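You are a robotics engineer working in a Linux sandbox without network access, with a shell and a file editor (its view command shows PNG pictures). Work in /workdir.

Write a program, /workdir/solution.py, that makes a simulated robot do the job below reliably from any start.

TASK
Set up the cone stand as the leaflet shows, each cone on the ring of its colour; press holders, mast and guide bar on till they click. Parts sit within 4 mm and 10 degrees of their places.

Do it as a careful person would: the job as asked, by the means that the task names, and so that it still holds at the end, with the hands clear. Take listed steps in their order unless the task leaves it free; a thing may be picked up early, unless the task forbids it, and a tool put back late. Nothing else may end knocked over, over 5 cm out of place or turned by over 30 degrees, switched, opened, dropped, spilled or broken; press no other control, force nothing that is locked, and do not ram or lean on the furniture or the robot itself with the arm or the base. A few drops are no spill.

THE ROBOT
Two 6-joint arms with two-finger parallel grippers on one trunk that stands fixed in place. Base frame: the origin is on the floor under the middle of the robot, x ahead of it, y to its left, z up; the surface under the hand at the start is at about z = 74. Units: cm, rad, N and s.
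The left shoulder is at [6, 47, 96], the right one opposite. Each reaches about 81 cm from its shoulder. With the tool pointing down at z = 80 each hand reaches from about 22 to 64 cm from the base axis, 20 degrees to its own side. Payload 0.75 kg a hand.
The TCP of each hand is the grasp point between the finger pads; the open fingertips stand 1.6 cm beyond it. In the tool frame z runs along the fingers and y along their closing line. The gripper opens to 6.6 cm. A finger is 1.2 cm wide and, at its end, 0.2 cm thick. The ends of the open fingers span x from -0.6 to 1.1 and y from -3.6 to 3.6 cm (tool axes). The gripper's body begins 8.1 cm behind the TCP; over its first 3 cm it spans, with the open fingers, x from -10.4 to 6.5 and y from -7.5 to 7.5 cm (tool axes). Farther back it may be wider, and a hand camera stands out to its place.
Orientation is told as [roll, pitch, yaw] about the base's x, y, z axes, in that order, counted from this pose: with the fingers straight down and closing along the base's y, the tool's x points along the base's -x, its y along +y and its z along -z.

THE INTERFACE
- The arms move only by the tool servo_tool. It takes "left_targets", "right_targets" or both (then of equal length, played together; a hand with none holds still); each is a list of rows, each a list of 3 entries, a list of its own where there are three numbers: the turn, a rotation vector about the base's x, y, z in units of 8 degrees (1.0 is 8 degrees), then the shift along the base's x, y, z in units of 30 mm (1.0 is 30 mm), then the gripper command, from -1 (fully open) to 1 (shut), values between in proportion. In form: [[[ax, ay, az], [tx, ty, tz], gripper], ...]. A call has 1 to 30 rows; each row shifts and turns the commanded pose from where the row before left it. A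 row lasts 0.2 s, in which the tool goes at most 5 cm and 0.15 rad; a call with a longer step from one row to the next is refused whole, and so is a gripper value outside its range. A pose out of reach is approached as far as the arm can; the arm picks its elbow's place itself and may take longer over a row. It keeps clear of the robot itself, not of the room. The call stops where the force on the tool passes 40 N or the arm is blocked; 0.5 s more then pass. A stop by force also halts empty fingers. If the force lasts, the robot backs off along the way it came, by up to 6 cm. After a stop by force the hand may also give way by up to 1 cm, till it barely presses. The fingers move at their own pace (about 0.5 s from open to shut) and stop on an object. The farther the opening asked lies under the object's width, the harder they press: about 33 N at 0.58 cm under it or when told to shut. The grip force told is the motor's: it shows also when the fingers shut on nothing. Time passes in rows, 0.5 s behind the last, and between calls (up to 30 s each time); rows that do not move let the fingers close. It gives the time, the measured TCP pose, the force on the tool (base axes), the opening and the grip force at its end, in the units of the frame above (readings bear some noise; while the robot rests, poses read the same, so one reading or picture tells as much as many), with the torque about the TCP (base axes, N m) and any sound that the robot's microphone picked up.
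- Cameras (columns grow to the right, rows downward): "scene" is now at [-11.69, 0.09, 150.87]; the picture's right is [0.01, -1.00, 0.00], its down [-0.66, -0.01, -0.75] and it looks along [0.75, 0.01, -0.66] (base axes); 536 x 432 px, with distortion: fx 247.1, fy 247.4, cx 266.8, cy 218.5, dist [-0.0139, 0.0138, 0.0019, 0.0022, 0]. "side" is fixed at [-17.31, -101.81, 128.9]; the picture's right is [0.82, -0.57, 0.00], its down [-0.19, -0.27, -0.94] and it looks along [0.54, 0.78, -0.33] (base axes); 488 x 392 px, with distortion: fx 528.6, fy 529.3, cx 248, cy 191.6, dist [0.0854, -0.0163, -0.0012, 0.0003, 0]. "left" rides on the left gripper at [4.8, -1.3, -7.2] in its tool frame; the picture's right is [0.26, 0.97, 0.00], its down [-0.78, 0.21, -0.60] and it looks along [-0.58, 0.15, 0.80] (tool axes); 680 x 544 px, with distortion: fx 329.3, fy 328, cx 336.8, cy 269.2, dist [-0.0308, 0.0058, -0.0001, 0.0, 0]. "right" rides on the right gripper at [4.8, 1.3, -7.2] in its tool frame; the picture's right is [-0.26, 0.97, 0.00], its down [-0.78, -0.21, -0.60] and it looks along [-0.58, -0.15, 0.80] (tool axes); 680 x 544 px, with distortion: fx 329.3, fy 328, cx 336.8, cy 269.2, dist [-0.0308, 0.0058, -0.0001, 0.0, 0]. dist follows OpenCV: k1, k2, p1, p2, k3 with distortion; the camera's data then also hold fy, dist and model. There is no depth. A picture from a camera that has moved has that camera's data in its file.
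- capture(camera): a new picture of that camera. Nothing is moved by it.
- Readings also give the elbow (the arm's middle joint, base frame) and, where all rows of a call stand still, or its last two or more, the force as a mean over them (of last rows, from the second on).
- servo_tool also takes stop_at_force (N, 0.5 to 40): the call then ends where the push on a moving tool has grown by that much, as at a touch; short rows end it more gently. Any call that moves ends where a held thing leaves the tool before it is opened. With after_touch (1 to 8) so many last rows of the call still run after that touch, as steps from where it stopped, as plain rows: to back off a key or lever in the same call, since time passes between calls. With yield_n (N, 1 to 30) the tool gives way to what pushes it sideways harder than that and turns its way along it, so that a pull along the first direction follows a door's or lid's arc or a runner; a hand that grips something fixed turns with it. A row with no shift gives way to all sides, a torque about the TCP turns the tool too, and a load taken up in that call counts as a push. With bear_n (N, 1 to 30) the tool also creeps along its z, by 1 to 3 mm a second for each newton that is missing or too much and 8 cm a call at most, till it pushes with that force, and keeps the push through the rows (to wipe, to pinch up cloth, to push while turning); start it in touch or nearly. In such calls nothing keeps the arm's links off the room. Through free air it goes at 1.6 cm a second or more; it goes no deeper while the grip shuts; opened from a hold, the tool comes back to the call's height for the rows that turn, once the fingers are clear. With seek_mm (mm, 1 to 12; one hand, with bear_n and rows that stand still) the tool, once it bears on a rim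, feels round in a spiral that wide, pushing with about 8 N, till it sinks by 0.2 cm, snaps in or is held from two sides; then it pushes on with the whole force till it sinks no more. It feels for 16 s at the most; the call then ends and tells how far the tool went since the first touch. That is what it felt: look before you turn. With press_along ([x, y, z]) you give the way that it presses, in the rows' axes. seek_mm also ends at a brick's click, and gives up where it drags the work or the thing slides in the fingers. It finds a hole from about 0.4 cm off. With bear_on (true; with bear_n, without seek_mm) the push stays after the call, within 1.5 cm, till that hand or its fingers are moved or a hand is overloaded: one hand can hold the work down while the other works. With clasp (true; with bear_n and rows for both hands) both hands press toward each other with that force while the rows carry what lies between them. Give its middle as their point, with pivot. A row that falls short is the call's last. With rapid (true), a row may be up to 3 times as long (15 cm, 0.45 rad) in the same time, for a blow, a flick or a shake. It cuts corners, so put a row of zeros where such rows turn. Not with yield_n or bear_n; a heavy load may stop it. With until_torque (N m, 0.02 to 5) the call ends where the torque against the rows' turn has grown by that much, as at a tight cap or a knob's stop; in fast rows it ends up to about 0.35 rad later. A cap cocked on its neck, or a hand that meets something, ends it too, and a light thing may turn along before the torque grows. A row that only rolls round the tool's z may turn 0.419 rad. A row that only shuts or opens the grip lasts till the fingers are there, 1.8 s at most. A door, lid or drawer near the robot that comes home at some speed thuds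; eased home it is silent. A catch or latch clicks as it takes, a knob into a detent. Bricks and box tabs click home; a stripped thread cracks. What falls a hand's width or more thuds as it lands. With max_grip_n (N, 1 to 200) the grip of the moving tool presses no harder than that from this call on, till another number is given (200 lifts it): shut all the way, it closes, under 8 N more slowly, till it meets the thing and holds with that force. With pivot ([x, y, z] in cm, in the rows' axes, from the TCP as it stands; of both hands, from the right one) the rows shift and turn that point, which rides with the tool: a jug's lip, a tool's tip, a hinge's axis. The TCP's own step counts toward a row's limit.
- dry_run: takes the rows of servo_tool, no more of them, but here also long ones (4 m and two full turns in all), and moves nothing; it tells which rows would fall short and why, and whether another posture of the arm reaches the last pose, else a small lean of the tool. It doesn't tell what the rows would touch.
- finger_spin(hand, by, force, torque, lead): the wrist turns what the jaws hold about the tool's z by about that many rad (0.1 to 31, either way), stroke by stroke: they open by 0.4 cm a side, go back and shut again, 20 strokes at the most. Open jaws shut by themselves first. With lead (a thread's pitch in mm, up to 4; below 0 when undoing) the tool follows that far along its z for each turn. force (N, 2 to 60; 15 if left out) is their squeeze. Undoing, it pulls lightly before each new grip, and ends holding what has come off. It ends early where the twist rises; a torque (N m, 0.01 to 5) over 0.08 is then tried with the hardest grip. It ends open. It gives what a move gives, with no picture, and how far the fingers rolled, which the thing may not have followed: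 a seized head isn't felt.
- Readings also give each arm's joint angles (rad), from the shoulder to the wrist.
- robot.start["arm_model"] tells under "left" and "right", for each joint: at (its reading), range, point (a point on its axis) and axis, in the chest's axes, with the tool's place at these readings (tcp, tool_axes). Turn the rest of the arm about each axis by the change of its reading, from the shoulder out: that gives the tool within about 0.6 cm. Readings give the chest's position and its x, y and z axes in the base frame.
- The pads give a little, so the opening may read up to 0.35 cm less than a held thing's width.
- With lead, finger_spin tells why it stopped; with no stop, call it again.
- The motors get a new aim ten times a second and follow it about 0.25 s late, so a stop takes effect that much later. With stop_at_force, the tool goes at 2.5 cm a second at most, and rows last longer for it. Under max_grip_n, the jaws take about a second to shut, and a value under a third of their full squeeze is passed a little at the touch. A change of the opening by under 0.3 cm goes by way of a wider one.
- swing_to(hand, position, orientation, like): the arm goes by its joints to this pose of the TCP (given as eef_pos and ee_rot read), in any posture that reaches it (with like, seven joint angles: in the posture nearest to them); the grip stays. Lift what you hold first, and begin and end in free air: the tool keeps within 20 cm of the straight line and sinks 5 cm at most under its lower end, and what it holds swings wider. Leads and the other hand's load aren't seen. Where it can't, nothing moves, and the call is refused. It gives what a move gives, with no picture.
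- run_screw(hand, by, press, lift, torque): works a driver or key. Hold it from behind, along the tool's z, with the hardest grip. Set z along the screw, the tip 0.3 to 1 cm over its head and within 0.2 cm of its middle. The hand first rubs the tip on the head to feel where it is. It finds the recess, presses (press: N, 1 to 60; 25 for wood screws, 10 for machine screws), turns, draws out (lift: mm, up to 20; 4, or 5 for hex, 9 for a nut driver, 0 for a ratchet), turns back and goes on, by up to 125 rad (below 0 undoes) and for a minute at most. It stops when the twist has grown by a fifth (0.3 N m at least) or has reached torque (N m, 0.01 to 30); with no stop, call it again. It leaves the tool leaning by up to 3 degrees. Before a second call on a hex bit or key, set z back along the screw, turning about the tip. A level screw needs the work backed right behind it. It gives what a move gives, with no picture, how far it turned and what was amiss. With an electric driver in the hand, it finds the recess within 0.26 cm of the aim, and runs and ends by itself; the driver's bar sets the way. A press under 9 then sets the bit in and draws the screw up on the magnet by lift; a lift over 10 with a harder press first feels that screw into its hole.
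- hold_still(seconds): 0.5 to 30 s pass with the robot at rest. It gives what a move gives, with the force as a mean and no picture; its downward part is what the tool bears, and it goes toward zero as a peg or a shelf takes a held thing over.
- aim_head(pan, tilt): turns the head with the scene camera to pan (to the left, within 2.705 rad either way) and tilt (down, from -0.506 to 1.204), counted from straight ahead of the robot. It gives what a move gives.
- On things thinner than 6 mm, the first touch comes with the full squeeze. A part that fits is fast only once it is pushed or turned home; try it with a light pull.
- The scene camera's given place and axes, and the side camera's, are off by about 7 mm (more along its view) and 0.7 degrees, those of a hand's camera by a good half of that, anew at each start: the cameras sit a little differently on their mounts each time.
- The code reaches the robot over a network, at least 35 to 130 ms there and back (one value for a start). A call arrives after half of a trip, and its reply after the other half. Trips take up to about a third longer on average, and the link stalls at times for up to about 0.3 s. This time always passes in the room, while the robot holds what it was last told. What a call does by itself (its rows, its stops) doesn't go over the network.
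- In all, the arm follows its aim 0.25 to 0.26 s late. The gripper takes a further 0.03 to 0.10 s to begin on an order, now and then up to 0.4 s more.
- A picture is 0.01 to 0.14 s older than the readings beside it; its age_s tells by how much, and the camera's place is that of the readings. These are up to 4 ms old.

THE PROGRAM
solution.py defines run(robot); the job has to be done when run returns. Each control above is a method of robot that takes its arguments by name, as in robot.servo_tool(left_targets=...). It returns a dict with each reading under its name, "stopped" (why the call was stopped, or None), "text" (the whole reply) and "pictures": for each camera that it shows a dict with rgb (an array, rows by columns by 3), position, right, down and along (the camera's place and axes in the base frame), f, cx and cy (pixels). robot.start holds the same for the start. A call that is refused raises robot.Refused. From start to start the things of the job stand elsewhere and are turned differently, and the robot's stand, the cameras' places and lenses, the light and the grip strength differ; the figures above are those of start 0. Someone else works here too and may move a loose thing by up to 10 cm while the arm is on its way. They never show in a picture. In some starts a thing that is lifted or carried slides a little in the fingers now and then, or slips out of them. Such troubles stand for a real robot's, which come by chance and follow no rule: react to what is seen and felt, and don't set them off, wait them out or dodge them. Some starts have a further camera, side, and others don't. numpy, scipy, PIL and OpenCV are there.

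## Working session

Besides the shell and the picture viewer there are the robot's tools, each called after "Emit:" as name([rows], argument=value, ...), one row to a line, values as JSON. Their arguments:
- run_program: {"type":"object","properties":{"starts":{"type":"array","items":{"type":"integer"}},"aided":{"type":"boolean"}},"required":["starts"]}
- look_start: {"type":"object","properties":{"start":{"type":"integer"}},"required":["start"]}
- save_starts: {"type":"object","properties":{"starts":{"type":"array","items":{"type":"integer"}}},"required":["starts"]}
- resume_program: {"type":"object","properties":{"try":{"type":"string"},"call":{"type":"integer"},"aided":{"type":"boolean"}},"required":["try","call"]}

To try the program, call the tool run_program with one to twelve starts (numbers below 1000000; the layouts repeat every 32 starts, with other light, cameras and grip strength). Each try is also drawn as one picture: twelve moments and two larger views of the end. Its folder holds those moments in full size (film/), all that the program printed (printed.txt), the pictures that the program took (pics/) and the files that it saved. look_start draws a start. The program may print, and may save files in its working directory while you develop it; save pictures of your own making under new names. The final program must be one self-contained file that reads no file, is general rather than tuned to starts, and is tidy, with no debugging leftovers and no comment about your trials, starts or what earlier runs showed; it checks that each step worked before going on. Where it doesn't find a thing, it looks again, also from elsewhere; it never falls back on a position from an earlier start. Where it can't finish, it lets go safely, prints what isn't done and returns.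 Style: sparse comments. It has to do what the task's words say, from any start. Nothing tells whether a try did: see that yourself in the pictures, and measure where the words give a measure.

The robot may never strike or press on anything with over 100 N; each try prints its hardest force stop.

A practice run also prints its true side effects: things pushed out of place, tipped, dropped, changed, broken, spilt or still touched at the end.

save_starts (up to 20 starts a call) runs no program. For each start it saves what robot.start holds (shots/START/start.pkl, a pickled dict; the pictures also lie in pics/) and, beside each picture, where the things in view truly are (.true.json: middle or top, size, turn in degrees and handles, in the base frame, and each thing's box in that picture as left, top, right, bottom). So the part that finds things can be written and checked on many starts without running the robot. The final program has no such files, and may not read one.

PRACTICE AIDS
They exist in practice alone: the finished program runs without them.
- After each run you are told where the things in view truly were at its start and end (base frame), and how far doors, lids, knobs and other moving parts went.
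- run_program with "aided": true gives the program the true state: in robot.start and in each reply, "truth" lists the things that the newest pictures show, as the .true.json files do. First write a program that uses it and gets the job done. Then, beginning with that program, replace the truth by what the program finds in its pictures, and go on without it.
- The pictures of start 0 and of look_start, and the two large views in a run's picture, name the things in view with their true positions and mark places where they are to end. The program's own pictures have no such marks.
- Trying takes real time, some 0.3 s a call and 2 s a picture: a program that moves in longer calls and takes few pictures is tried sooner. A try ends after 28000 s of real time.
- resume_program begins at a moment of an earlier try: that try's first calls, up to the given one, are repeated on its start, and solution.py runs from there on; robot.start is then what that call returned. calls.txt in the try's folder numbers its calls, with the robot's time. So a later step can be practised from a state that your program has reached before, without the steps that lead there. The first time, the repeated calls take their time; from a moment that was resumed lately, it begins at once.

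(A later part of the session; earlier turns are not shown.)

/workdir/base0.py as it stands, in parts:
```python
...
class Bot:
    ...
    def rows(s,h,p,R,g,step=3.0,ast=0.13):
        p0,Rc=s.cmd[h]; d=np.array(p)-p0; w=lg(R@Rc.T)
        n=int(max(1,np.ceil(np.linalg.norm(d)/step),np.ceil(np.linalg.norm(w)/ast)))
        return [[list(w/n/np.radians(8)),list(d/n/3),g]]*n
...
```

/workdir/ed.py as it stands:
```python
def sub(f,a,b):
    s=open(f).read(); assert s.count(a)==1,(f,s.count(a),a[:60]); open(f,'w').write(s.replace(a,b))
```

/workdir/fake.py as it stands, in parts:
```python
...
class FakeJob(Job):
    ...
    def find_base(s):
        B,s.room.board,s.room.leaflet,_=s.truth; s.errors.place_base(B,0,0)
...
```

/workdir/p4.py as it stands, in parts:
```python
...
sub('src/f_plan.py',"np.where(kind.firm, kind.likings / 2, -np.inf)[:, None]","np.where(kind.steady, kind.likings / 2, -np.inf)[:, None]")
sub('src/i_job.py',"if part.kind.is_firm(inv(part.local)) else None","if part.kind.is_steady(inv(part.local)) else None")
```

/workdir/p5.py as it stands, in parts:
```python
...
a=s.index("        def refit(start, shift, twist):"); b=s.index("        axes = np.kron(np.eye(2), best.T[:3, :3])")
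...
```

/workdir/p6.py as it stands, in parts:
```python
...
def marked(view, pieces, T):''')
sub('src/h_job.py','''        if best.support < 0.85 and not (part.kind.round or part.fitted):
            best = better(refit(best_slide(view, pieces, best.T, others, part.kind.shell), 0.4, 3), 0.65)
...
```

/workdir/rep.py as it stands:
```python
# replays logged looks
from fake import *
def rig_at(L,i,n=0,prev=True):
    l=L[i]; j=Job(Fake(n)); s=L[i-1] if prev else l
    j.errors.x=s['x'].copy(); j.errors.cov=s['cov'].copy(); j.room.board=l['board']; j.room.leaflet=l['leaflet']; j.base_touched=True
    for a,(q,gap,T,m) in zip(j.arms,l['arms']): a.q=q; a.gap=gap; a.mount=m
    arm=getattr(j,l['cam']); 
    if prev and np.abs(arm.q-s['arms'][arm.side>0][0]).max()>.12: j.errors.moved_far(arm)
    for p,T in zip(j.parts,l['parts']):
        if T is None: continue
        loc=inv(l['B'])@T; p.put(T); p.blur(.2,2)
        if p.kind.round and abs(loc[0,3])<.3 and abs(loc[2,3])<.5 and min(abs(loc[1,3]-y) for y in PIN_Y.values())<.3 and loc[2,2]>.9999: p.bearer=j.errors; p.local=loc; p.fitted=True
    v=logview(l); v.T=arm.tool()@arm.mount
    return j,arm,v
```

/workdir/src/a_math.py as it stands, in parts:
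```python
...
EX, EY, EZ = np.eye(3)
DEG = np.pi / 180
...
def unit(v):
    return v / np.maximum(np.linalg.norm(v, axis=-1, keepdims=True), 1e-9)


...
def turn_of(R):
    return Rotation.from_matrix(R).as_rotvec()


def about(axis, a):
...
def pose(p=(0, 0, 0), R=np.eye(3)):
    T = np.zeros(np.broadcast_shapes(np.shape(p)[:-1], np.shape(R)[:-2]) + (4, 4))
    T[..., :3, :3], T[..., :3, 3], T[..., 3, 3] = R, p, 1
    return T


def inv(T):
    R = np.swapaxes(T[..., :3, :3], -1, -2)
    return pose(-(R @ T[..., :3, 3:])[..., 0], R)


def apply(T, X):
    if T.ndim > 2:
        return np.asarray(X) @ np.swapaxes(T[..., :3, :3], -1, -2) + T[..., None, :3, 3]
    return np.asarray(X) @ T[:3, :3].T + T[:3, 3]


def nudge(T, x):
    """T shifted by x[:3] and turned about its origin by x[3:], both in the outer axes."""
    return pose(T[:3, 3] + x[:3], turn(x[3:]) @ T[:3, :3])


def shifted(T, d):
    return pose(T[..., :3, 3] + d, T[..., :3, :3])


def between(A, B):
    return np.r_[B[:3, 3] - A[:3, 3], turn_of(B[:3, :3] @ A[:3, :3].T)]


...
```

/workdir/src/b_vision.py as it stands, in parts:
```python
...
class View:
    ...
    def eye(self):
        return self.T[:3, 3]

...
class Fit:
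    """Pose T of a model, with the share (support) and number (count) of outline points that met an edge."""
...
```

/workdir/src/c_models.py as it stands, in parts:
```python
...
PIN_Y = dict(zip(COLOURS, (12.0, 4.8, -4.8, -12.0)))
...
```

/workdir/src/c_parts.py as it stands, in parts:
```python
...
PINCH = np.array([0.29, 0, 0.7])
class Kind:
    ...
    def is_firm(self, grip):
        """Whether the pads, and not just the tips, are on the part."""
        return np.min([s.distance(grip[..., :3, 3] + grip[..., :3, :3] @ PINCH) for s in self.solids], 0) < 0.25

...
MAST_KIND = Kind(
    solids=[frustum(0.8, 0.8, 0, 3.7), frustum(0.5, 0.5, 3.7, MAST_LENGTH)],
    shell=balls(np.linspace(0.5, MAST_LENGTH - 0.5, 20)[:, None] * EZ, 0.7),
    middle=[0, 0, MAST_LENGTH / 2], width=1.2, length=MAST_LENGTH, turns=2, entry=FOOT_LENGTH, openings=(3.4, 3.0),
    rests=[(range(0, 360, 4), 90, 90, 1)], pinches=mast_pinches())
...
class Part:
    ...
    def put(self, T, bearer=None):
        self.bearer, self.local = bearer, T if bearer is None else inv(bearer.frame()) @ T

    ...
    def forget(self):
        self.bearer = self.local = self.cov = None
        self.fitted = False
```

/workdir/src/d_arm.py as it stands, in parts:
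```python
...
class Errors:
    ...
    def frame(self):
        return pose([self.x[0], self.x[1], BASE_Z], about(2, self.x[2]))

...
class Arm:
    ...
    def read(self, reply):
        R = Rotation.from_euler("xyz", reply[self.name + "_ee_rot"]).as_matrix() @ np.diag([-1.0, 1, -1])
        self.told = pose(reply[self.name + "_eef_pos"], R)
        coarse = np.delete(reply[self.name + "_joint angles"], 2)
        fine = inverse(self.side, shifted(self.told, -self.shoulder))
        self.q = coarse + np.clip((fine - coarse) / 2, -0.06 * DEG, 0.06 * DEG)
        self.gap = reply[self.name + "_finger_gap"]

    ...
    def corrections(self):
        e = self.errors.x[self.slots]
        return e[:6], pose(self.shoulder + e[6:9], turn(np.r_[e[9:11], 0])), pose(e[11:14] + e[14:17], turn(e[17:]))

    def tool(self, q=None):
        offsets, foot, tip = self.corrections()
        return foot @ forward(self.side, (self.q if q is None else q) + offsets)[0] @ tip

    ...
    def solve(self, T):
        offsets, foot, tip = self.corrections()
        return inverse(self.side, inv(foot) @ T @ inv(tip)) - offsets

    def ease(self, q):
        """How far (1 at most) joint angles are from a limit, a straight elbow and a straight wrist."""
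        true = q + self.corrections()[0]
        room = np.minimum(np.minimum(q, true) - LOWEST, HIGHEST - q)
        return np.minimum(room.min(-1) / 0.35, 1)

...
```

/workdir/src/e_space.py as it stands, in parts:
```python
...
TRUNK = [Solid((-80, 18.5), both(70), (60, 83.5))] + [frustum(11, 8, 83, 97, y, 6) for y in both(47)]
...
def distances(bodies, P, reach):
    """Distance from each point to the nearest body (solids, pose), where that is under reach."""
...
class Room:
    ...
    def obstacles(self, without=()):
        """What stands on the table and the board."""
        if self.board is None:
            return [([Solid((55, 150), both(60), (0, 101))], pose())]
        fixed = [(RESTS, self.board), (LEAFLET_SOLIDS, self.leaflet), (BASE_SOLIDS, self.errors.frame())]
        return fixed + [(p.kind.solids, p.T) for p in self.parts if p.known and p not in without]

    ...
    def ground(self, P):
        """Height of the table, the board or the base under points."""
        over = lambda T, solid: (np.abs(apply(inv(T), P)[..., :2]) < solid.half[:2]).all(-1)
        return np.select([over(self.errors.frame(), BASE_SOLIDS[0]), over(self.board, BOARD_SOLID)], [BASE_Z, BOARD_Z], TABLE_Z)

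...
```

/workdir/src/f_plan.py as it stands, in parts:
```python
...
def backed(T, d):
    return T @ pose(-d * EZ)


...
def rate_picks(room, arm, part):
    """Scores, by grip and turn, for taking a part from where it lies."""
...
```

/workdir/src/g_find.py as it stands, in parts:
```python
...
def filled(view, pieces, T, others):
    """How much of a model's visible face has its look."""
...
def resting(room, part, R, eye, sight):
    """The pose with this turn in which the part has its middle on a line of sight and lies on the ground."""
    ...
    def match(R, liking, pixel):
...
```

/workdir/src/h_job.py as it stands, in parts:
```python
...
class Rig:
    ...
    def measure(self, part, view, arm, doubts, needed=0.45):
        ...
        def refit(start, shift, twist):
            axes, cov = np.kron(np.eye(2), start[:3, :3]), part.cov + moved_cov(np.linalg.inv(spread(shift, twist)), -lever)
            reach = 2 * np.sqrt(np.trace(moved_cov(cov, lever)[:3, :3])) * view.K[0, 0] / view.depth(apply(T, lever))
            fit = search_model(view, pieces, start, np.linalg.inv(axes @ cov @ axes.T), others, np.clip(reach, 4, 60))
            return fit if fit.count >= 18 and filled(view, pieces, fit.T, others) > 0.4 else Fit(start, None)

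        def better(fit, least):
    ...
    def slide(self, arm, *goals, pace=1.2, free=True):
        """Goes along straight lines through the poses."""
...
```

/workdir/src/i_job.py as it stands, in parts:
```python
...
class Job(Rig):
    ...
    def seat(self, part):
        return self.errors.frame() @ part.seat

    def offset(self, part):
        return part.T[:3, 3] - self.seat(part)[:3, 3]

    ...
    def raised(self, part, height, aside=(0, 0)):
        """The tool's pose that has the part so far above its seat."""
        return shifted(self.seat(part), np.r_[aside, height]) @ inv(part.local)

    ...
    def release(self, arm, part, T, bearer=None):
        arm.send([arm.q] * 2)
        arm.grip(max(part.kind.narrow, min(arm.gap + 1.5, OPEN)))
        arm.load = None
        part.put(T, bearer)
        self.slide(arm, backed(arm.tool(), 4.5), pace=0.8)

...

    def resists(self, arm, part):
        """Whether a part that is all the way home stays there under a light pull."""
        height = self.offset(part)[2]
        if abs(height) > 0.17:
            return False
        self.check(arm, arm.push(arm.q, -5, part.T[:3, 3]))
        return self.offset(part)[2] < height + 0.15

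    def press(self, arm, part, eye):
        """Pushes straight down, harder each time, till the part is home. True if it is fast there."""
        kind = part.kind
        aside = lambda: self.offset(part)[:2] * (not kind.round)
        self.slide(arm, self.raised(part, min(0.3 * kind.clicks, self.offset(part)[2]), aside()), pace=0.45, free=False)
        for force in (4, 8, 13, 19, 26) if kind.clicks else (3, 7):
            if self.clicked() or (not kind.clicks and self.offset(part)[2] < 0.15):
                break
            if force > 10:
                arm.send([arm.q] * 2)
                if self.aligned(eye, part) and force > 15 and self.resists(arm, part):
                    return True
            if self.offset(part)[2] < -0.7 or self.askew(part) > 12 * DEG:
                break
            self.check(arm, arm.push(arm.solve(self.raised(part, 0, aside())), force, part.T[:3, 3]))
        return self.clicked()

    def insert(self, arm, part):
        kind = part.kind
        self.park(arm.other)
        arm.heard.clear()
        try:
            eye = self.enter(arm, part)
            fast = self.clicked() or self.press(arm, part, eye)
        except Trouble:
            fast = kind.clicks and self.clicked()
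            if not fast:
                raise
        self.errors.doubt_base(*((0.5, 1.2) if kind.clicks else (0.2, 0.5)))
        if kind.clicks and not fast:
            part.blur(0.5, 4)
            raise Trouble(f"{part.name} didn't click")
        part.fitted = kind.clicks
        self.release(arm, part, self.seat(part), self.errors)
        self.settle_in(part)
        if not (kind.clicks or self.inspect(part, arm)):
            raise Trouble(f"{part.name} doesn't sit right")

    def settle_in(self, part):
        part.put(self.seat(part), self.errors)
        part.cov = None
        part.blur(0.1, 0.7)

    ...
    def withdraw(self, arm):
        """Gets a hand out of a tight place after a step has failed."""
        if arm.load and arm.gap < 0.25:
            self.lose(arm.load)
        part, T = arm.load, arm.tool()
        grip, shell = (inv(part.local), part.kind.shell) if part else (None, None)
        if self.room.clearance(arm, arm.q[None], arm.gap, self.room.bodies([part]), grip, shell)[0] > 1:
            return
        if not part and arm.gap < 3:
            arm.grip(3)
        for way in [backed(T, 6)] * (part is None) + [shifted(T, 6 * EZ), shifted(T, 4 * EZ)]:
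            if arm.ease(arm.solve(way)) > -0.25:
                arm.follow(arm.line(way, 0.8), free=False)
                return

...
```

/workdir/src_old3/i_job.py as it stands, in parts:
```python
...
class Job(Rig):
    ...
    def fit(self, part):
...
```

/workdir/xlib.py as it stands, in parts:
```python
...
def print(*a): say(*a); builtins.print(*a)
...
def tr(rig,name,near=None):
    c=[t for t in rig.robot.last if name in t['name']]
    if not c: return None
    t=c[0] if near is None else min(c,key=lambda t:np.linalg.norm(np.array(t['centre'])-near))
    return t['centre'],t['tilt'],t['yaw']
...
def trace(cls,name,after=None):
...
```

```bash
cd /workdir; sed -n 208,226p runs/027_start50/trace.txt | sed 's/ base \[.*//' | cut -c1-170; cat > rl5.py <<'E'
from rep import *
run=sys.argv[1]; L=log(run); n=int(run.split('start')[1])%32
prev=None
for i,l in enumerate(L):
    T=l['parts'][8]; t=[t for t in l['truth'] if 'mast' in t['name']]
    if T is None or l['tool'] is None: continue
    b=l.get('before',[(None,None)]*10)[8][0]
    tw=np.degrees(turn_of(b[:3,:3].T@T[:3,:3])[2]) if b is not None else np.nan
    if tw==0: continue
    roll=np.degrees(np.arctan2(T[2,0],T[2,1])) if abs(T[2,2])<.7 else np.degrees(np.arctan2(T[1,0],T[0,0]))
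    j,arm,v=rig_at(L,i,n,False)
    print(i,l['cam'],'roll/yaw',round(roll),'twist',round(tw,1) if tw==tw else '-','elev',unit(apply(inv(T),v.eye))[2].round(2),'true',t and (t[0]['tilt'],t[0]['yaw']),'head',round(np.degrees(np.arctan2(T[1,2],T[0,2]))))
E
python3 rl5.py 027_start50 2>&1 | tail -40
```

```text
    lower left the yellow cone: F [-1.5, 1.5, -0.1] gap 4.84 off [-0.24  0.05  2.9 ] true [52.8, 17.5, 85.9] tilt 2/2 err [-0.28  1.17  0.08]
  look 51 right base True 0.03 0.0 yel+0.83 0.3s
        yel true [52.8, 17.5, 85.9] tilt 2/2 err [-0.28  1.21  0.05]
    slide left: F [0.0, 0.7, 1.5] gap 4.84 off [-0.01 -0.05  0.1 ] true [52.9, 17.5, 83.2] tilt 1/1 err [-0.33  1.16 -0.02]
    press left the yellow cone right: F [0.0, 0.7, 1.5] gap 4.84 off [-0.01 -0.05  0.1 ] true [52.9, 17.5, 83.2] tilt 1/1 err [-0.33  1.16 -0.02]
    slide left: F [0.6, -1.0, -0.4] gap 6.31
[221 t550 r681] inspect the yellow cone left
  look 52 left base True 0.04 0.3 yel-0.41 0.8s
        yel true [53.0, 17.5, 83.2] tilt 1/0 err [-0.49  1.21 -0.12]
  look 53 left base True 0.04 0.3 yel+0.73 0.4s
        yel true [53.0, 17.5, 83.2] tilt 1/1 err [-0.36  1.03 -0.06]
    choose_grip the mast: 2.29 left pinch [-0.13  0.48 14.  ] z [ 0.24 -0.91 -0.34] toolz [ 0.24  0.34 -0.91]
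[226 t563 r698] take left the mast
  look 54 left base True 0.04 0.2 mas+0.98 gui+0.97 1.4s
        mas true [42.5, 5.6, 76.6] tilt 90/90 err [-0.36  1.2  -0.01]
    slide left: F [-3.2, 4.7, -0.3] gap 3.38
    slide left: F [1.8, -2.1, -0.8] gap 3.38
    slide left: F [-2.4, 1.6, -1.8] gap 0.82
  look 55 left base True 0.01 0.0 mas+0.95 gui+0.80 0.5s
59 left roll/yaw -3 twist 0.9 elev 0.77 true (89, 82.0) head -4
60 left roll/yaw -4 twist -0.2 elev 0.72 true (91, 90.0) head -5
61 left roll/yaw -3 twist 1.7 elev 0.82 true (91, 89.0) head -6
62 left roll/yaw -18 twist -1.6 elev 0.82 true (89, 75.0) head 137
63 left roll/yaw -16 twist 0.3 elev 0.78 true (91, -133.0) head 135
64 left roll/yaw -15 twist 0.9 elev 0.86 true (91, -134.0) head 134
65 left roll/yaw 2 twist 1.3 elev 0.86 true (1, -57.0) head 33
66 right roll/yaw 33 twist 30.9 elev 0.69 true (1, -57.0) head -52
67 right roll/yaw 32 twist -0.8 elev -0.02 true (1, -57.0) head -53
68 left roll/yaw 32 twist 0.1 elev 0.85 true (1, -57.0) head -49
69 left roll/yaw 4 twist 0.0 elev 0.85 true (90, 74.0) head -16
70 left roll/yaw 4 twist -0.1 elev 0.79 true (90, 0.0) head -16
71 left roll/yaw 4 twist -0.1 elev 0.82 true (90, 72.0) head -16
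72 left roll/yaw 3 twist 1.8 elev 0.82 true (2, -92.0) head 86
73 right roll/yaw -1 twist -3.5 elev 0.66 true (2, -92.0) head 106
74 right roll/yaw 1 twist 1.4 elev -0.08 true (2, -92.0) head 98
75 right roll/yaw 1 twist -0.1 elev 0.08 true (0, -92.0) head -18
76 right roll/yaw 1 twist 0.1 elev 0.16 true (0, -92.0) head -19
80 right roll/yaw 0 twist -0.3 elev 0.84 true (0, -91.0) head 0
81 right roll/yaw 0 twist 0.1 elev 0.82 true (0, -91.0) head 0
83 left roll/yaw 1 twist 0.3 elev 0.9 true (0, -91.0) head -31
84 left roll/yaw 1 twist -0.0 elev 0.94 true (0, -91.0) head 27
85 left roll/yaw 1 twist -0.0 elev 0.93 true (0, -91.0) head -28
86 left roll/yaw 1 twist -0.0 elev 0.93 true (0, -91.0) head -36
88 left roll/yaw 1 twist -0.1 elev 0.95 true (0, -91.0) head -39
89 left roll/yaw 1 twist 0.0 elev 0.94 true (0, -91.0) head -33
90 left roll/yaw 1 twist -0.0 elev 0.94 true (0, -91.0) head -35
91 left roll/yaw 0 twist -0.1 elev 0.94 true (0, -91.0) head -38
93 left roll/yaw 1 twist 0.0 elev 0.92 true (0, -91.0) head -40
94 left roll/yaw 1 twist 0.0 elev 0.94 true (0, -91.0) head -42
95 left roll/yaw 1 twist -0.0 elev 0.93 true (0, -91.0) head -47
96 left roll/yaw 0 twist -0.0 elev 0.93 true (0, -91.0) head -53
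98 left roll/yaw 1 twist 0.3 elev 0.86 true (0, -91.0) head -71
99 left roll/yaw 1 twist -0.1 elev 0.94 true (0, -91.0) head -84
100 left roll/yaw 1 twist -0.0 elev 0.94 true (0, -91.0) head -88
101 left roll/yaw 1 twist -0.1 elev 0.94 true (0, -91.0) head -88
103 left roll/yaw 1 twist 0.1 elev 0.47 true (0, -91.0) head -86
104 left roll/yaw 1 twist -0.1 elev 0.47 true (0, -91.0) head -86
105 left roll/yaw 1 twist -0.0 elev 0.74 true (0, -91.0) head -86
106 right roll/yaw 0 twist -0.1 elev 0.46 true (0, -91.0) head -87
```

```bash
cd /workdir; cat > rg.py <<'E'
# pinch offsets from the mast's axis right after each pick
from rep import *
import glob,re
for d in sorted(glob.glob('runs/02[2-9]_start*')):
    run=d[5:]
    try: tr=open(d+'/trace.txt').read().split('\n')
    except: continue
    L=None
    for k,s in enumerate(tr):
        m=re.match(r'\[.*take (left|right) the mast',s)
        if not m: continue
        looks=[int(x.split()[1]) for x in tr[k:k+12] if x.startswith('  look')]
        nxt=[x for x in tr[k+1:k+14] if x.startswith('[') or x.startswith('Trouble')]
        if len(looks)<2: continue
        L=L or log(run); l=L[looks[1]]
        if l['tool'] is None or l['parts'][8] is None: continue
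        g=inv(l['parts'][8])@l['tool']; p=apply(g,PINCH); way=unit(g[:3,2]*[1,1,0])
        b=l['before'][8][0]; pb=apply(inv(b)@l['tool'],PINCH) if b is not None else p
        print(run,looks[1],m[1],'plan',re.findall(r'pinch (\[.*?\])',tr[k-1]),'short',round(-p@way,2),'before',round(-pb@way,2),'side',round(np.cross(way,p)[2],2),'firm',MAST_KIND.is_firm(g),'gap',l['gap'],[x.split('] ')[-1].split()[0] for x in nxt[:2]])
E
python3 rg.py 2>&1 | cut -c1-170 | tail -70
```

```text
022_start14 9 left plan ['[-0.13  0.48 16.5 ]'] short 0.31 before 0.38 side -0.0 firm True gap 0.87 ['insert']
022_start15 10 right plan ['[ 0.  0. 14.]'] short 0.07 before 0.15 side -0.0 firm True gap 0.88 ['insert']
022_start29 10 right plan ['[ 0.   0.  16.5]'] short 0.08 before 0.12 side 0.0 firm True gap 0.9 ['insert']
022_start4 13 right plan ['[-0.13  0.48 14.  ]'] short 4.88 before 5.15 side -0.55 firm False gap 3.4 ['Trouble:', 'take']
022_start4 14 right plan ['[-0.13  0.48 14.  ]'] short 0.57 before 0.66 side -0.01 firm True gap 0.88 ['insert']
023_start14 10 left plan ['[ 0.   0.  11.5]'] short 0.16 before 0.3 side -0.0 firm True gap 0.89 ['hand_over', 'take']
023_start14 13 right plan [] short -0.12 before -0.16 side -0.35 firm True gap 0.88 ['insert']
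023_start15 10 right plan ['[ 0.   0.  16.5]'] short -0.03 before 0.01 side -0.0 firm True gap 0.91 ['insert']
023_start26 9 right plan ['[ 0.   0.  16.5]'] short -0.11 before -0.0 side -0.0 firm True gap 0.84 ['insert']
023_start6 11 right plan ['[-0.13  0.48 16.5 ]'] short 0.42 before 0.53 side -0.01 firm True gap 0.86 ['hand_over', 'take']
023_start6 14 left plan [] short 0.45 before 0.45 side 0.0 firm True gap 0.86 ['Trouble:', 'hand_over']
023_start6 17 left plan [] short -0.12 before -0.05 side 0.0 firm True gap 0.82 ['insert']
024_start1 53 right plan ['[-0.13  0.48 14.  ]'] short 0.57 before 0.5 side 0.02 firm True gap 0.87 ['insert']
024_start17 54 right plan ['[ 0.   0.  16.5]'] short 1.04 before 0.19 side 0.05 firm False gap 0.87 ['hand_over', 'set_down']
024_start17 57 right plan ['[ 0.   0.5 14. ]'] short 0.6 before 0.38 side -0.03 firm True gap 0.87 ['insert']
024_start28 52 left plan ['[-0.13  0.48 14.  ]'] short 0.41 before 0.44 side -0.01 firm True gap 0.85 ['insert']
024_start29 54 left plan ['[-0.13  0.48 16.5 ]'] short 0.58 before 0.7 side -0.01 firm True gap 0.86 ['insert']
024_start4 54 right plan ['[-0.13  0.48 14.  ]'] short 0.57 before 0.57 side -0.05 firm True gap 0.9 ['insert']
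024_start8 57 left plan ['[ 0.   0.  11.5]'] short -0.5 before -0.18 side -0.0 firm True gap 0.64 ['hand_over', 'take']
024_start8 60 right plan [] short -0.49 before -0.49 side -0.0 firm True gap 0.64 ['Trouble:', 'hand_over']
024_start8 63 right plan [] short -0.47 before -0.42 side 0.0 firm True gap 0.64 ['Trouble:', 'hand_over']
024_start8 66 right plan [] short -0.04 before -0.02 side -0.01 firm True gap 0.85 ['insert']
025_start10 55 right plan ['[0.  0.5 9. ]'] short 0.22 before 0.53 side 0.0 firm True gap 0.87 ['hand_over', 'take']
025_start10 58 left plan [] short -0.43 before -0.04 side 0.08 firm True gap 0.83 ['insert']
025_start11 64 right plan ['[ 0.   0.  16.5]'] short 6.92 before 7.05 side 0.45 firm False gap 3.41 ['take', 'hand_over']
025_start11 65 right plan ['[0. 0. 9.]'] short 0.38 before 0.17 side 0.01 firm True gap 0.87 ['hand_over', 'take']
025_start11 68 left plan [] short 0.37 before 0.37 side 0.01 firm True gap 0.87 ['Trouble:', 'hand_over']
025_start11 71 left plan [] short -0.05 before -0.11 side 0.06 firm True gap 0.89 ['insert']
025_start13 58 right plan ['[ 0.   0.  16.5]'] short 0.04 before 0.07 side 0.01 firm True gap 0.89 ['insert']
025_start2 58 right plan ['[ 0.   0.  16.5]'] short 0.14 before 0.3 side 0.01 firm True gap 0.87 ['insert']
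025_start20 51 right plan ['[ 0.  0. 19.]'] short -0.11 before 0.09 side -0.02 firm True gap 0.9 ['insert']
025_start21 56 right plan ['[-0.13  0.48 16.5 ]'] short 0.46 before 0.54 side -0.01 firm True gap 0.86 ['hand_over', 'take']
025_start21 59 left plan [] short -0.08 before -0.03 side 0.03 firm True gap 0.85 ['insert']
025_start24 68 left plan ['[-0.13  0.48 16.5 ]'] short 0.56 before 0.53 side -0.01 firm True gap 0.89 ['insert']
025_start24 107 left plan ['[-0.13  0.48 14.  ]'] short 2.52 before 0.51 side -0.3 firm False gap 0.86 ['hand_over', 'set_down']
025_start24 110 left plan ['[-0.13  0.48 19.  ]'] short 1.19 before 0.48 side -0.08 firm False gap 0.86 ['hand_over', 'set_down']
025_start24 113 left plan ['[ 0.   0.5 14. ]'] short 1.35 before 1.11 side -0.06 firm False gap 0.86 ['hand_over', 'set_down']
025_start24 116 left plan ['[-0.13  0.48 11.5 ]'] short 0.65 before 0.56 side 0.0 firm True gap 0.85 ['insert']
025_start3 62 left plan ['[-0.13  0.48 14.  ]'] short 0.71 before 0.61 side -0.03 firm True gap 0.91 ['insert']
025_start31 54 left plan ['[-0.13  0.48 14.  ]'] short 0.44 before 0.5 side -0.0 firm True gap 0.88 ['insert']
025_start5 57 right plan ['[-0.13  0.48 16.5 ]'] short 0.66 before 0.68 side 0.01 firm True gap 0.88 ['insert']
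025_start7 54 left plan ['[-0.13  0.48 14.  ]'] short 0.44 before 0.44 side -0.02 firm True gap 0.9 ['insert']
025_start9 53 right plan ['[-0.13  0.48 14.  ]'] short 0.38 before 0.52 side 0.03 firm True gap 0.84 ['insert']
027_start35 50 left plan ['[-0.13  0.48 14.  ]'] short 0.43 before 0.53 side -0.01 firm True gap 0.87 ['insert']
027_start38 55 left plan ['[-0.13  0.48  9.  ]'] short 0.42 before 0.5 side 0.01 firm True gap 0.88 ['hand_over', 'take']
027_start38 58 right plan [] short -0.11 before -0.07 side -0.01 firm True gap 0.89 ['insert']
027_start44 53 right plan ['[-0.13  0.48 14.  ]'] short 0.59 before 0.69 side 0.0 firm True gap 0.86 ['insert']
027_start47 55 right plan ['[0.  0.5 9. ]'] short 0.49 before 0.54 side 0.02 firm True gap 0.87 ['hand_over', 'take']
027_start47 58 left plan [] short -0.12 before 0.16 side -0.0 firm True gap 0.86 ['insert']
027_start48 49 right plan ['[-0.13  0.48 16.5 ]'] short 0.6 before 0.45 side 0.0 firm True gap 0.89 ['insert']
027_start50 55 left plan ['[-0.13  0.48 14.  ]'] short 0.8 before 0.66 side 0.01 firm False gap 0.82 ['hand_over', 'set_down']
027_start50 58 left plan ['[-0.13  0.48 14.  ]'] short 0.83 before 0.52 side 0.01 firm False gap 0.87 ['hand_over', 'set_down']
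027_start50 61 left plan ['[ 0.   0.5 16.5]'] short 0.76 before 0.47 side -0.13 firm False gap 0.86 ['hand_over', 'set_down']
027_start50 64 left plan ['[-0.13  0.48 19.  ]'] short 0.68 before 0.66 side 0.02 firm True gap 0.9 ['insert']
027_start50 71 left plan ['[ 0.   0.5 14. ]'] short 0.58 before 0.39 side 0.02 firm True gap 0.91 ['insert']
027_start51 53 right plan ['[ 0.   0.  16.5]'] short 0.08 before 0.07 side 0.0 firm True gap 0.85 ['insert']
027_start54 56 right plan ['[-0.13  0.48 14.  ]'] short 0.44 before 0.55 side 0.01 firm True gap 0.83 ['insert']
027_start55 55 left plan ['[ 0.   0.  11.5]'] short 0.27 before 0.36 side -0.02 firm True gap 0.88 ['hand_over', 'take']
027_start55 58 right plan [] short -0.05 before -0.05 side -0.01 firm True gap 0.88 ['insert']
027_start58 53 right plan ['[-0.13  0.48 14.  ]'] short 0.56 before 0.63 side -0.01 firm True gap 0.84 ['insert']
027_start59 59 left plan ['[ 0.  0. 14.]'] short 0.11 before 0.07 side -0.01 firm True gap 0.91 ['insert']
027_start62 57 left plan ['[-0.13  0.48 16.5 ]'] short 0.58 before 0.6 side -0.01 firm True gap 0.86 ['insert']
```

```bash
cd /workdir; cat > rm.py <<'E'
# things that moved by themselves between looks (not near a hand)
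from rep import *
import glob
for d in sorted(glob.glob('runs/02[4-9]_start*')):
    run=d[5:]
    try: L=log(run)
    except Exception: continue
    tr=open(d+'/trace.txt').read()
    lost=[x.strip()[:60] for x in tr.split('\n') if 'LOST' in x]
    print(run,len(L),'searches',tr.count('] search'),'downs',tr.count('] set_down'),'trouble',tr.count('Trouble'),lost[:3])
E
python3 rm.py 2>&1 | cut -c1-220 | tail -40
```

```text
024_start1 78 searches 1 downs 0 trouble 1 []
024_start17 86 searches 2 downs 2 trouble 0 ['look 11 right base None 0.0 0.0 hol+0.81 hol+0.92 yel+0.78 r']
024_start28 72 searches 1 downs 1 trouble 0 []
024_start29 77 searches 1 downs 0 trouble 1 []
024_start4 71 searches 1 downs 0 trouble 0 []
024_start8 89 searches 3 downs 0 trouble 4 []
025_start10 77 searches 2 downs 0 trouble 0 []
025_start11 92 searches 4 downs 0 trouble 3 ['look 26 left base True 0.15 0.1 hol+0.57 blu LOST0.00 0.5s']
025_start13 73 searches 1 downs 0 trouble 0 ['look 13 right base True 0.07 0.1 hol LOST0.09 hol+0.57 yel+0']
025_start2 77 searches 2 downs 0 trouble 0 []
025_start20 70 searches 2 downs 0 trouble 0 ['look 18 left base None 0.0 0.0 hol LOST0.07 0.3s']
025_start21 77 searches 1 downs 0 trouble 0 []
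025_start24 151 searches 4 downs 4 trouble 3 ['look 20 left base None 0.0 0.0 hol+0.60 gui LOST0.56 0.9s']
025_start3 93 searches 2 downs 3 trouble 4 ['look 16 left base None 0.0 0.0 hol+0.62 hol LOST0.21 gre+0.6']
025_start31 72 searches 1 downs 0 trouble 0 []
025_start5 75 searches 2 downs 0 trouble 1 []
025_start7 71 searches 2 downs 0 trouble 0 []
025_start9 71 searches 1 downs 0 trouble 0 []
027_start35 69 searches 3 downs 0 trouble 1 []
027_start38 78 searches 1 downs 0 trouble 0 []
027_start44 73 searches 1 downs 0 trouble 0 []
027_start47 95 searches 2 downs 1 trouble 0 []
027_start48 75 searches 1 downs 0 trouble 0 []
027_start50 107 searches 1 downs 4 trouble 1 []
027_start51 71 searches 1 downs 1 trouble 0 []
027_start54 74 searches 2 downs 0 trouble 0 []
027_start55 95 searches 5 downs 0 trouble 2 ['look 16 right base None 0.0 0.0 hol LOST0.13 0.4s']
027_start58 81 searches 1 downs 0 trouble 0 []
027_start59 82 searches 3 downs 0 trouble 2 []
027_start62 75 searches 2 downs 0 trouble 0 []
```

```bash
cd /workdir; sed -n 90,130p fault.py | cut -c1-300; cat fake.py | cut -c1-250 | head -70
```

```text
    def inspect(s,p,arm=None):
        r=super().inspect(p,arm)
        if not r: s.notes.append('INSPECT-')
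        return r
if __name__=='__main__':
    for n in [int(a) for a in sys.argv[1].split(',')]:
        t0=time.process_time(); j=FaultJob(n,int(sys.argv[2]),float(sys.argv[3])); dev.print=lambda *a,**k: j.notes.append('!'+str(a[-1]).replace('the ','').replace(' ','_')); j.work(); j.finish()
        print(n,'OK  ' if all(p.fitted for p in j.parts) else 'FAIL','real' if all(r.locked or r.seated and r.kind is CONE_KIND for r in j.real) else 'NOTREAL',' '.join(j.notes),f'| sim {j.robot.rows*.2:.0f} cpu {time.process_time()-t0:.0f}',flush=True)
# kinematic stand-in: checks the planning and the job's logic on all layouts
from dev import *
import types, traceback, warnings; warnings.simplefilter("ignore")
LEAF={0:(17,2,-1),4:(14.5,-1.1,-2),6:(18.1,.4,-9),11:(16,6.3,7),14:(17.4,-1.7,8),17:(13.4,-10.8,5),28:(14.1,-1.4,2),29:(13.1,-.2,0),8:(17.5,3,-10),24:(15,-4.5,6),31:(15.5,-10.6,-1),27:(15.5,.3,4),13:(17.5,-1.9,6),2:(16,0,0)}
def truth_poses(n,seed):
    T=things(n); rng=np.random.default_rng(n*10+seed)
    b=[t for t in T if t['name']=='stand base'][0]['centre']; B=pose([b[0],b[1],77.5]); board=pose([b[0]-5.5,b[1],75.3])
    out=[]
    for t in sorted([t for t in T if t['name']=='cone holder'],key=lambda t:-t['centre'][1]):
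        c=np.array(t['centre']); l=c-board[:3,3]; e=np.abs(l[:2])-[15,31]
        d=np.array([np.sign(l[0]),0,0]) if e[0]>e[1] else np.array([0,np.sign(l[1]),0])
        R=turn(np.cross(EZ,d)*t['tilt']*DEG); out.append(pose(c-R@[0,0,2.1],R))
    C=sorted([t for t in T if t['name']=='overlock cone'],key=lambda t:-t['centre'][1]); assert len(C)==4 and len(out)==4,(n,len(C),len(out))
    if seed%2: C=[C[1],C[0],C[3],C[2]]
    for t in (C[2],C[0],C[3],C[1]):
        R=max((about(2,(t['yaw']+s)*DEG)@about(1,t['tilt']*DEG) for s in (-90,90)),key=lambda R:(R[:2,2]@((t['centre']-board[:3,3])[:2]/[15**2,31**2]))*(1 if seed<2 else rng.normal())); out.append(pose(np.array(t['centre'])-R@[0,0,5.3],R))
    t=[t for t in T if t['name']=='stand mast'][0]; R=about(0,np.pi/2); out.append(pose(np.array(t['centre'])-R@[0,0,12.6],R))
    t=[t for t in T if t['name']=='guide bar'][0]; R=about(2,(t['yaw']+90)*DEG)@about(1,t['tilt']*DEG); out.append(pose(np.array(t['centre'])-R@[0,0,.85],R))
    lf=[t for t in T if 'cone' in t['name'] and t['size'][0]>35 and 'board' not in t['name']]
    x,y,a=LEAF.get(n,(15,0,0)); leaf=pose([b[0]+x,b[1]+y,74],about(2,a*DEG)@about(1,LEAFLET_LEAN))
    if lf:
        R=about(2,(lf[0]['yaw']+90)*DEG); leaf=pose(np.r_[lf[0]['centre'][:2],74]-9.65*R[:,0],R@about(1,LEAFLET_LEAN))
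    return B,board,leaf,out
class Fake:
    Refused=Exception
    def __init__(s,n): s.start=start(n); s.state=dict(s.start); s.rows=0; s.worst=(9,''); s.tag=''
    def servo_tool(s,**k):
        job=s.job; name='left' if 'left_targets' in k else 'right'; arm=getattr(job,name); st=s.state; rows=k[name+'_targets']
        T=s.cmd[name]; qs=[]
        for r,t,g in rows:
            T=nudge(T,np.r_[np.array(t)*3,np.array(r)*8*DEG]); qs.append(inverse(arm.side,T))
        s.cmd[name]=T; s.rows+=len(rows)+3; q=qs[-1]; W=shifted(T,arm.shoulder); gap=3.3*(1-g)
        if gap<.1:
            for p in job.parts:
                if p is arm.load or p.known and min(x.distance(apply(inv(p.T),apply(W,PINCH))) for x in p.kind.solids)<.8: gap={HOLDER_KIND:3.4,CONE_KIND:4.3,MAST_KIND:.9,BAR_KIND:1.2}[p.kind]
        st.update({name+'_eef_pos':W[:3,3],name+'_ee_rot':Rotation.from_matrix(W[:3,:3]@np.diag([-1.,1,-1])).as_euler('xyz'),name+'_joint angles':np.insert(q,2,0),name+'_finger_gap':gap,'stopped':None,'heard':None})
        load=arm.load; room=job.room; u=room.unsure; room.unsure=False
        P,rad=arm.balls(np.array(qs),gap); hb=hand_balls(arm.side,gap); rad[:len(hb)]=hb[:,3]
        near=[p for p in job.parts if p.known and (p is load or p.bearer is arm.other or gap>.1 and arm.opening==0 and p is job.current)]
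        c=(distances(room.bodies(near),P,rad+3)-rad).min(); o=room.standing(arm.other); c2=apart(P,rad,*o).min()+.5
        room.unsure=u
        if min(c,c2)<s.worst[0]: s.worst=(round(float(min(c,c2)),2),s.tag+(' arm' if c2<c else ''))
        return dict(st)
class FakeJob(Job):
    def __init__(s,n,seed):
        r=Fake(n); super().__init__(r); r.job=s; s.truth=truth_poses(n,seed); r.cmd={}; s.notes=[]
        for a in s.arms:
            v=View(r.start['pictures'][a.name]); a.mount=inv(a.told)@v.read; a.q=PARKED.copy(); a.aim=a.q.copy(); r.cmd[a.name]=forward(a.side,a.q)[0]; a.play=0*a.play; a.sag=0*a.sag; SAG_BY_LEVER[:]=0; a.learn_drive=lambda *x:0
            W=shifted(r.cmd[a.name],a.shoulder)
            r.state.update({a.name+'_eef_pos':W[:3,3],a.name+'_ee_rot':Rotation.from_matrix(W[:3,:3]@np.diag([-1.,1,-1])).as_euler('xyz'),a.name+'_joint angles':np.insert(a.q,2,0)})
    def calibrate(s,a): pass
    def find_base(s):
        B,s.room.board,s.room.leaflet,_=s.truth; s.errors.place_base(B,0,0)
    def search(s,needed):
        for p,T in zip(s.parts,s.truth[3]):
            if not p.known: p.put(T); p.blur(.3,3)
        s.room.unsure=False
    def identify(s,*a): pass
    def review(s): return True
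    def press(s,arm,part,eye):
        s.slide(arm,s.raised(part,0))
        if part.kind.clicks: arm.heard.append('snap')
        return s.clicked()
    def measure(s,*a): return True
    def look(s,arm,*w): return types.SimpleNamespace(base=True,found={p:True for p in s.parts})
    def choose_grip(s,part):
        r=super().choose_grip(part); nm=part.name.split()[1][:3]
        s.notes.append(f'{nm}:{r[1].name[0].upper()}{r[0]:.1f}' if r else nm+':NONE'); return r
    def enter(s,arm,part):
        if part.kind is BAR_KIND or part.kind is MAST_KIND:
```

```bash
cd /workdir; cat > cov.py <<'E'
# where can a dropped part be gripped at all?
from fake import *
n=int(sys.argv[1]); j=FakeJob(n,0); j.find_base(); j.room.unsure=False; B=j.errors.frame(); rng=np.random.default_rng(0)
for c,y in zip(j.cones,PIN_Y.values()): c.put(B@c.seat)
def cover(p,R0,label):
    k=p.kind; rows=[]; tot=[0,0]
    for x in np.arange(24,72,5):
        row=''
        for y in np.arange(45,-46,-6):
            good=cnt=0
            for t in range(4):
                R=about(2,rng.uniform(0,6.28))@R0; m=np.array([x,y,76.]); T=resting(j.room,p,R,m+50*EZ,-EZ); S=apply(T,k.shell[:,:3])
                if distances(j.room.obstacles([p])+[(TRUNK,pose())],S,3).min()<.8 or np.ptp(j.room.ground(S)) or apply(inv(j.room.board),S)[:,0].min()>-19.3 and 0 or apply(inv(j.room.board),m)[0]<-19: continue
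                p.put(T); cnt+=1; good+=any(np.isfinite(rate_picks(j.room,a,p)).any() for a in j.arms); p.forget()
            row+=' ' if not cnt else '#' if good==cnt else '.' if not good else '+'; tot[0]+=good; tot[1]+=cnt
        rows.append(f'{x} |{row}|')
    return [f'{label} {tot[0]}/{tot[1]}'.ljust(22)]+[r.ljust(22) for r in rows]
m=[cover(j.bar,np.eye(3),'bar'),cover(j.bar,about(1,np.pi),'bar down'),cover(j.bar,about(1,np.pi/2),'bar side'),cover(j.mast,about(1,np.pi/2),'mast'),cover(j.holders[0],about(1,103.5*DEG),'hol side'),cover(j.holders[0],about(1,np.pi),'hol down'),cover(j.holders[0],np.eye(3),'hol')]
for r in zip(*m): print(''.join(r))
E
(time python3 cov.py 3) 2>&1 | tail -16 & (python3 cov.py 0 > v/c0.txt 2>&1); wait; cat v/c0.txt
```

```text
bar 157/163           bar down 136/162      bar side 137/156      mast 169/170          hol side 374/376      hol down 382/382      hol 372/372           
24 |+ ##### ##   ## | 24 |. . .. #. . . ..| 24 | .+.  #. ...+#. | 24 |## ### # ## ### | 24 |################| 24 |################| 24 |################| 
29 |##  #  #     ###| 29 |#       .   . ##| 29 |    #   #    ###| 29 | #           ###| 29 |##         # ###| 29 |##           ###| 29 |##           ###| 
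34 |##   #  #   ####| 34 |##   #       ###| 34 |#            ###| 34 |##   #       ###| 34 |##### ## #######| 34 |##### ## ### ###| 34 |##### ## ### ###| 
39 | #       #   ###| 39 |##        #   ##| 39 |#  #      #   ##| 39 |## #      #  ###| 39 |######## #######| 39 |######## ### ###| 39 |#####  # ### ###| 
44 |## #      ## ###| 44 |# ##      ## ###| 44 |#  #      #  ###| 44 |## #       # ###| 44 |####      ## ###| 44 |####      ## ###| 44 |####      ## ###| 
49 |             ###| 49 |#           .###| 49 | # #         ###| 49 |##           ###| 49 |####      ## ###| 49 |####      ## ###| 49 |####      ## ###| 
54 |##  #       ####| 54 |#   . .     .###| 54 |#   #    #   ###| 54 |##           ###| 54 |####      ## ###| 54 |####      ## ###| 54 |####      ## ###| 
59 |##   .      ####| 59 |###    .   +####| 59 |##    .   . ####| 59 |##       . #####| 59 |##    .     ####| 59 |##          ####| 59 |##          ####| 
64 |##         . ###| 64 |##          ####| 64 |###.        ####| 64 |###        #####| 64 |###         ####| 64 |####        ####| 64 |###         ####| 
69 |##          ##++| 69 |+#+         ++++| 69 |+++         #+++| 69 |###         ####| 69 |###.        ####| 69 |###         ####| 69 |###         ####| 

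real	0m47.978s
user	0m47.650s
sys	0m0.040s
bar 144/149           bar down 127/143      bar side 144/151      mast 134/139          hol side 318/319      hol down 320/320      hol 320/320           
24 |                | 24 |                | 24 |                | 24 |                | 24 |                | 24 |                | 24 |                | 
29 |                | 29 |                | 29 |                | 29 |                | 29 |                | 29 |                | 29 |                | 
34 |### ##  # # ####| 34 |#### # #  ## ###| 34 |#### # ##### ###| 34 |#### # # #  ####| 34 |################| 34 |################| 34 |################| 
39 |###     # #  ###| 39 |##.  # #     ###| 39 |##           ###| 39 |###          ###| 39 |##          ####| 39 |##           ###| 39 |##           ###| 
44 |##    #  #    ##| 44 |##.   .  +   ###| 44 |##    #  ##  ###| 44 |##       #    ##| 44 |## ### ## ######| 44 |## ### ## ######| 44 |## ### ## ######| 
49 |##   #    #  ###| 49 |##  ##        ##| 49 |### ##     # ###| 49 |##  ##     # ###| 49 |## ### ## ######| 49 |## ### ## ######| 49 |## ### ## ######| 
54 |## ##      #####| 54 |# .##      # ###| 54 |#   #      # ###| 54 |## ##      # ###| 54 |## ##      #####| 54 |## ##      #####| 54 |## ##      #####| 
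59 |##         # ###| 59 |##.           ##| 59 |##            ##| 59 |##            ##| 59 |## ##      #####| 59 |## ##      #####| 59 |## ##      #####| 
64 |##            ##| 64 |##      .    ###| 64 |##           ###| 64 |##       .    ##| 64 |## ##      #####| 64 |## ##      #####| 64 |## ##      #####| 
69 |### . . .    ##+| 69 |+###   . . . +++| 69 |+### . ..    +#+| 69 |### ..  .    ###| 69 |###     .    ###| 69 |###          ###| 69 |###          ###| 
```

```bash
cd /workdir; cat > t1.py <<'E'
from rep import *
L=log('027_start55')
for i in (75,77,78,79,80):
    j,arm,v=rig_at(L,i,23,False); a=j.left; p=j.bar; T=p.T; p.put(T,a); p.seat=p.seat@max(p.kind.turns,key=lambda t:(j.seat(p)@t)[:3,0]@T[:3,0])
    g=j.raised(p,.3); print(i,a.q.round(2),round(a.ease(a.q),2),'goal',a.solve(g).round(2),round(a.ease(a.solve(g)),2),[round(a.ease(a.solve(shifted(a.tool(),h*EZ))),2) for h in (1,2,3,4,6)], a.corrections()[0].round(2))
E
python3 t1.py 2>&1 | tail
```

```text
75 [0.49 0.73 0.56 0.59 1.5  2.18] 0.31 goal [0.49 0.68 0.75 0.61 1.38 2.09] 0.86 [np.float64(0.04), np.float64(-0.42), np.float64(-0.74), np.float64(-0.74), np.float64(-0.74)] [ 0.01 -0.01  0.01 -0.02  0.   -0.05]
77 [0.49 0.73 0.56 0.59 1.5  2.17] 0.32 goal [0.47 0.71 0.72 0.66 1.41 2.11] 0.78 [np.float64(0.05), np.float64(-0.39), np.float64(-0.74), np.float64(-0.74), np.float64(-0.74)] [ 0.01 -0.01  0.01 -0.02  0.   -0.05]
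78 [0.47 0.72 0.65 0.65 1.46 2.15] 0.58 goal [0.47 0.71 0.71 0.66 1.42 2.12] 0.74 [np.float64(0.39), np.float64(0.16), np.float64(-0.18), np.float64(-0.74), np.float64(-0.74)] [ 0.01 -0.01  0.01 -0.02  0.   -0.05]
79 [0.48 0.74 0.65 0.63 1.48 2.15] 0.58 goal [0.51 0.95 0.19 0.52 1.77 2.32] -0.74 [np.float64(0.4), np.float64(0.18), np.float64(-0.13), np.float64(-0.74), np.float64(-0.74)] [ 0.01 -0.01  0.01 -0.02  0.   -0.05]
80 [0.48 0.74 0.65 0.63 1.48 2.15] 0.58 goal [0.54 0.76 0.55 0.42 1.51 2.19] 0.29 [np.float64(0.4), np.float64(0.18), np.float64(-0.13), np.float64(-0.74), np.float64(-0.74)] [ 0.01 -0.01  0.01 -0.02  0.   -0.05]
```

```bash
cd /workdir; cat > e1.py <<'E'
from ed import sub
sub('src/h_job.py',"""            return fit if fit.count >= 18 and filled(view, pieces, fit.T, others) > 0.4 else Fit(start, None)
""","""            plain = fit.count > 100 and fit.support > 0.8
            return fit if plain or (fit.count >= 18 and filled(view, pieces, fit.T, others) > 0.4) else Fit(start, None)
""")
sub('src/i_job.py',"""    def resists(self, arm, part):
""","""    def straightened(self, arm, part, height):
        \"\"\"The tool's pose that has an entered part so far above its seat, as nearly straight as the arm can reach.\"\"\"
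        aside = self.offset(part)[:2] * (not part.kind.round)
        way = between(part.T, shifted(self.seat(part), np.r_[aside, height]))
        tools = [nudge(part.T, np.r_[way[:3], share * way[3:]]) @ inv(part.local) for share in (1, 0.7, 0.4, 0)]
        return next((T for T in tools if arm.ease(arm.solve(T)) > -0.2), tools[-1])

    def resists(self, arm, part):
""")
sub('src/i_job.py',"""        aside = lambda: self.offset(part)[:2] * (not kind.round)
        self.slide(arm, self.raised(part, min(0.3 * kind.clicks, self.offset(part)[2]), aside()), pace=0.45, free=False)
""","""        self.slide(arm, self.straightened(arm, part, min(0.3 * kind.clicks, self.offset(part)[2])), pace=0.45, free=False)
""")
sub('src/i_job.py',"arm.solve(self.raised(part, 0, aside()))","arm.solve(self.straightened(arm, part, 0))")
sub('src/i_job.py',"""        for way in [backed(T, 6)] * (part is None) + [shifted(T, 6 * EZ), shifted(T, 4 * EZ)]:
""","""        for way in [backed(T, 6)] * (part is None) + [shifted(T, height * EZ) for height in (6, 4, 3, 2.3, 1.7)]:
""")
sub('src/i_job.py',"""        part.fitted = kind.clicks
        self.release(arm, part, self.seat(part), self.errors)
        self.settle_in(part)
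""","""        part.fitted = kind.clicks
        self.release(arm, part, self.seat(part), self.errors)
        self.settle_in(part)
""")
E
python3 e1.py; grep -n "heard" src/*.py
```

```text
src/d_arm.py:120:        self.heard = []
src/d_arm.py:212:        self.heard += [str(reply["heard"])] if reply.get("heard") else []
src/h_job.py:11:        self.left.other, self.right.other, self.right.heard = self.right, self.left, self.left.heard
src/i_job.py:32:        return any(word in sound for sound in self.left.heard for word in ("snap", "click"))
src/i_job.py:305:        arm.heard.clear()
```

```bash
cd /workdir; cat runs/*/trace.txt | grep -o ">> heard .* stopped [a-zA-Z]*" | sort | uniq -c; grep -B6 -A3 "heard.*pop" runs/*/trace.txt | sed 's/ base \[.*//' | cut -c1-190 | head -60
```

```text
     14 >> heard None stopped stopped in
      2 >> heard pop stopped None
    211 >> heard snap stopped None
      1 >> heard snap stopped stopped in
      1 >> heard thud stopped stopped in
      1 >> heard thud, thud stopped None
runs/025_start3/trace.txt-  look 91 right base True 0.0 0.0 gui+0.92 1.3s
runs/025_start3/trace.txt-        gui true [48.0, 5.5, 102.8] tilt 0/1 err [ 0.34 -0.47 -0.07]
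runs/025_start3/trace.txt-        seated mas True [np.float64(0.94)] true [48.0, 5.5, 90.3] tilt 0/0 err [ 0.27 -0.43 -0.06]
runs/025_start3/trace.txt-    push 26: F [-3.9, -1.2, 12.8] moved [-0.11  0.35 -3.63]
runs/025_start3/trace.txt-    press left the guide bar right: F [-3.9, -1.2, 12.8] gap 0.43 off [-0.13  0.51 -3.92] true [48.1, 5.6, 102.8] tilt 0/5 err [ 0.04 -0.13 -3.98]
runs/025_start3/trace.txt-Trouble: the guide bar didn't click
runs/025_start3/trace.txt:    >> heard pop stopped None
runs/025_start3/trace.txt-[379 t930 r1221] finish 
runs/025_start3/trace.txt-[379 t930 r1221] set_down left the guide bar
runs/025_start3/trace.txt-  look 92 left base None 0.0 0.0  0.0s
--
runs/027_start55/trace.txt-    choose_grip the guide bar: 3.30 left pinch [ 0.   -2.6   1.25] z [1. 0. 0.] toolz [ 0.97 -0.22  0.02]
runs/027_start55/trace.txt-[311 t798 r1038] take left the guide bar
runs/027_start55/trace.txt-  look 83 left base True 0.03 0.1 gui+0.91 2.0s
runs/027_start55/trace.txt-        gui true [54.4, 4.9, 102.8] tilt 0/4 err [ 0.36 -0.11 -0.1 ]
runs/027_start55/trace.txt-    slide left: F [-0.9, 1.2, 1.6] gap 3.59
runs/027_start55/trace.txt-    slide left: F [-0.3, 0.7, -0.2] gap 3.59
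runs/027_start55/trace.txt:    >> heard pop stopped None
runs/027_start55/trace.txt-    slide left: F [-0.2, -0.8, -1.7] gap 0.72 off [ 0.02 -0.13  1.65] true [54.4, 4.8, 104.5] tilt 2/3 err [ 0.34 -0.12 -0.1 ]
runs/027_start55/trace.txt-  look 84 left base None 0.0 0.0 gui+0.75 2.0s
runs/027_start55/trace.txt-        gui true [54.4, 4.8, 104.5] tilt 2/5 err [ 0.22 -0.21 -0.05]
```

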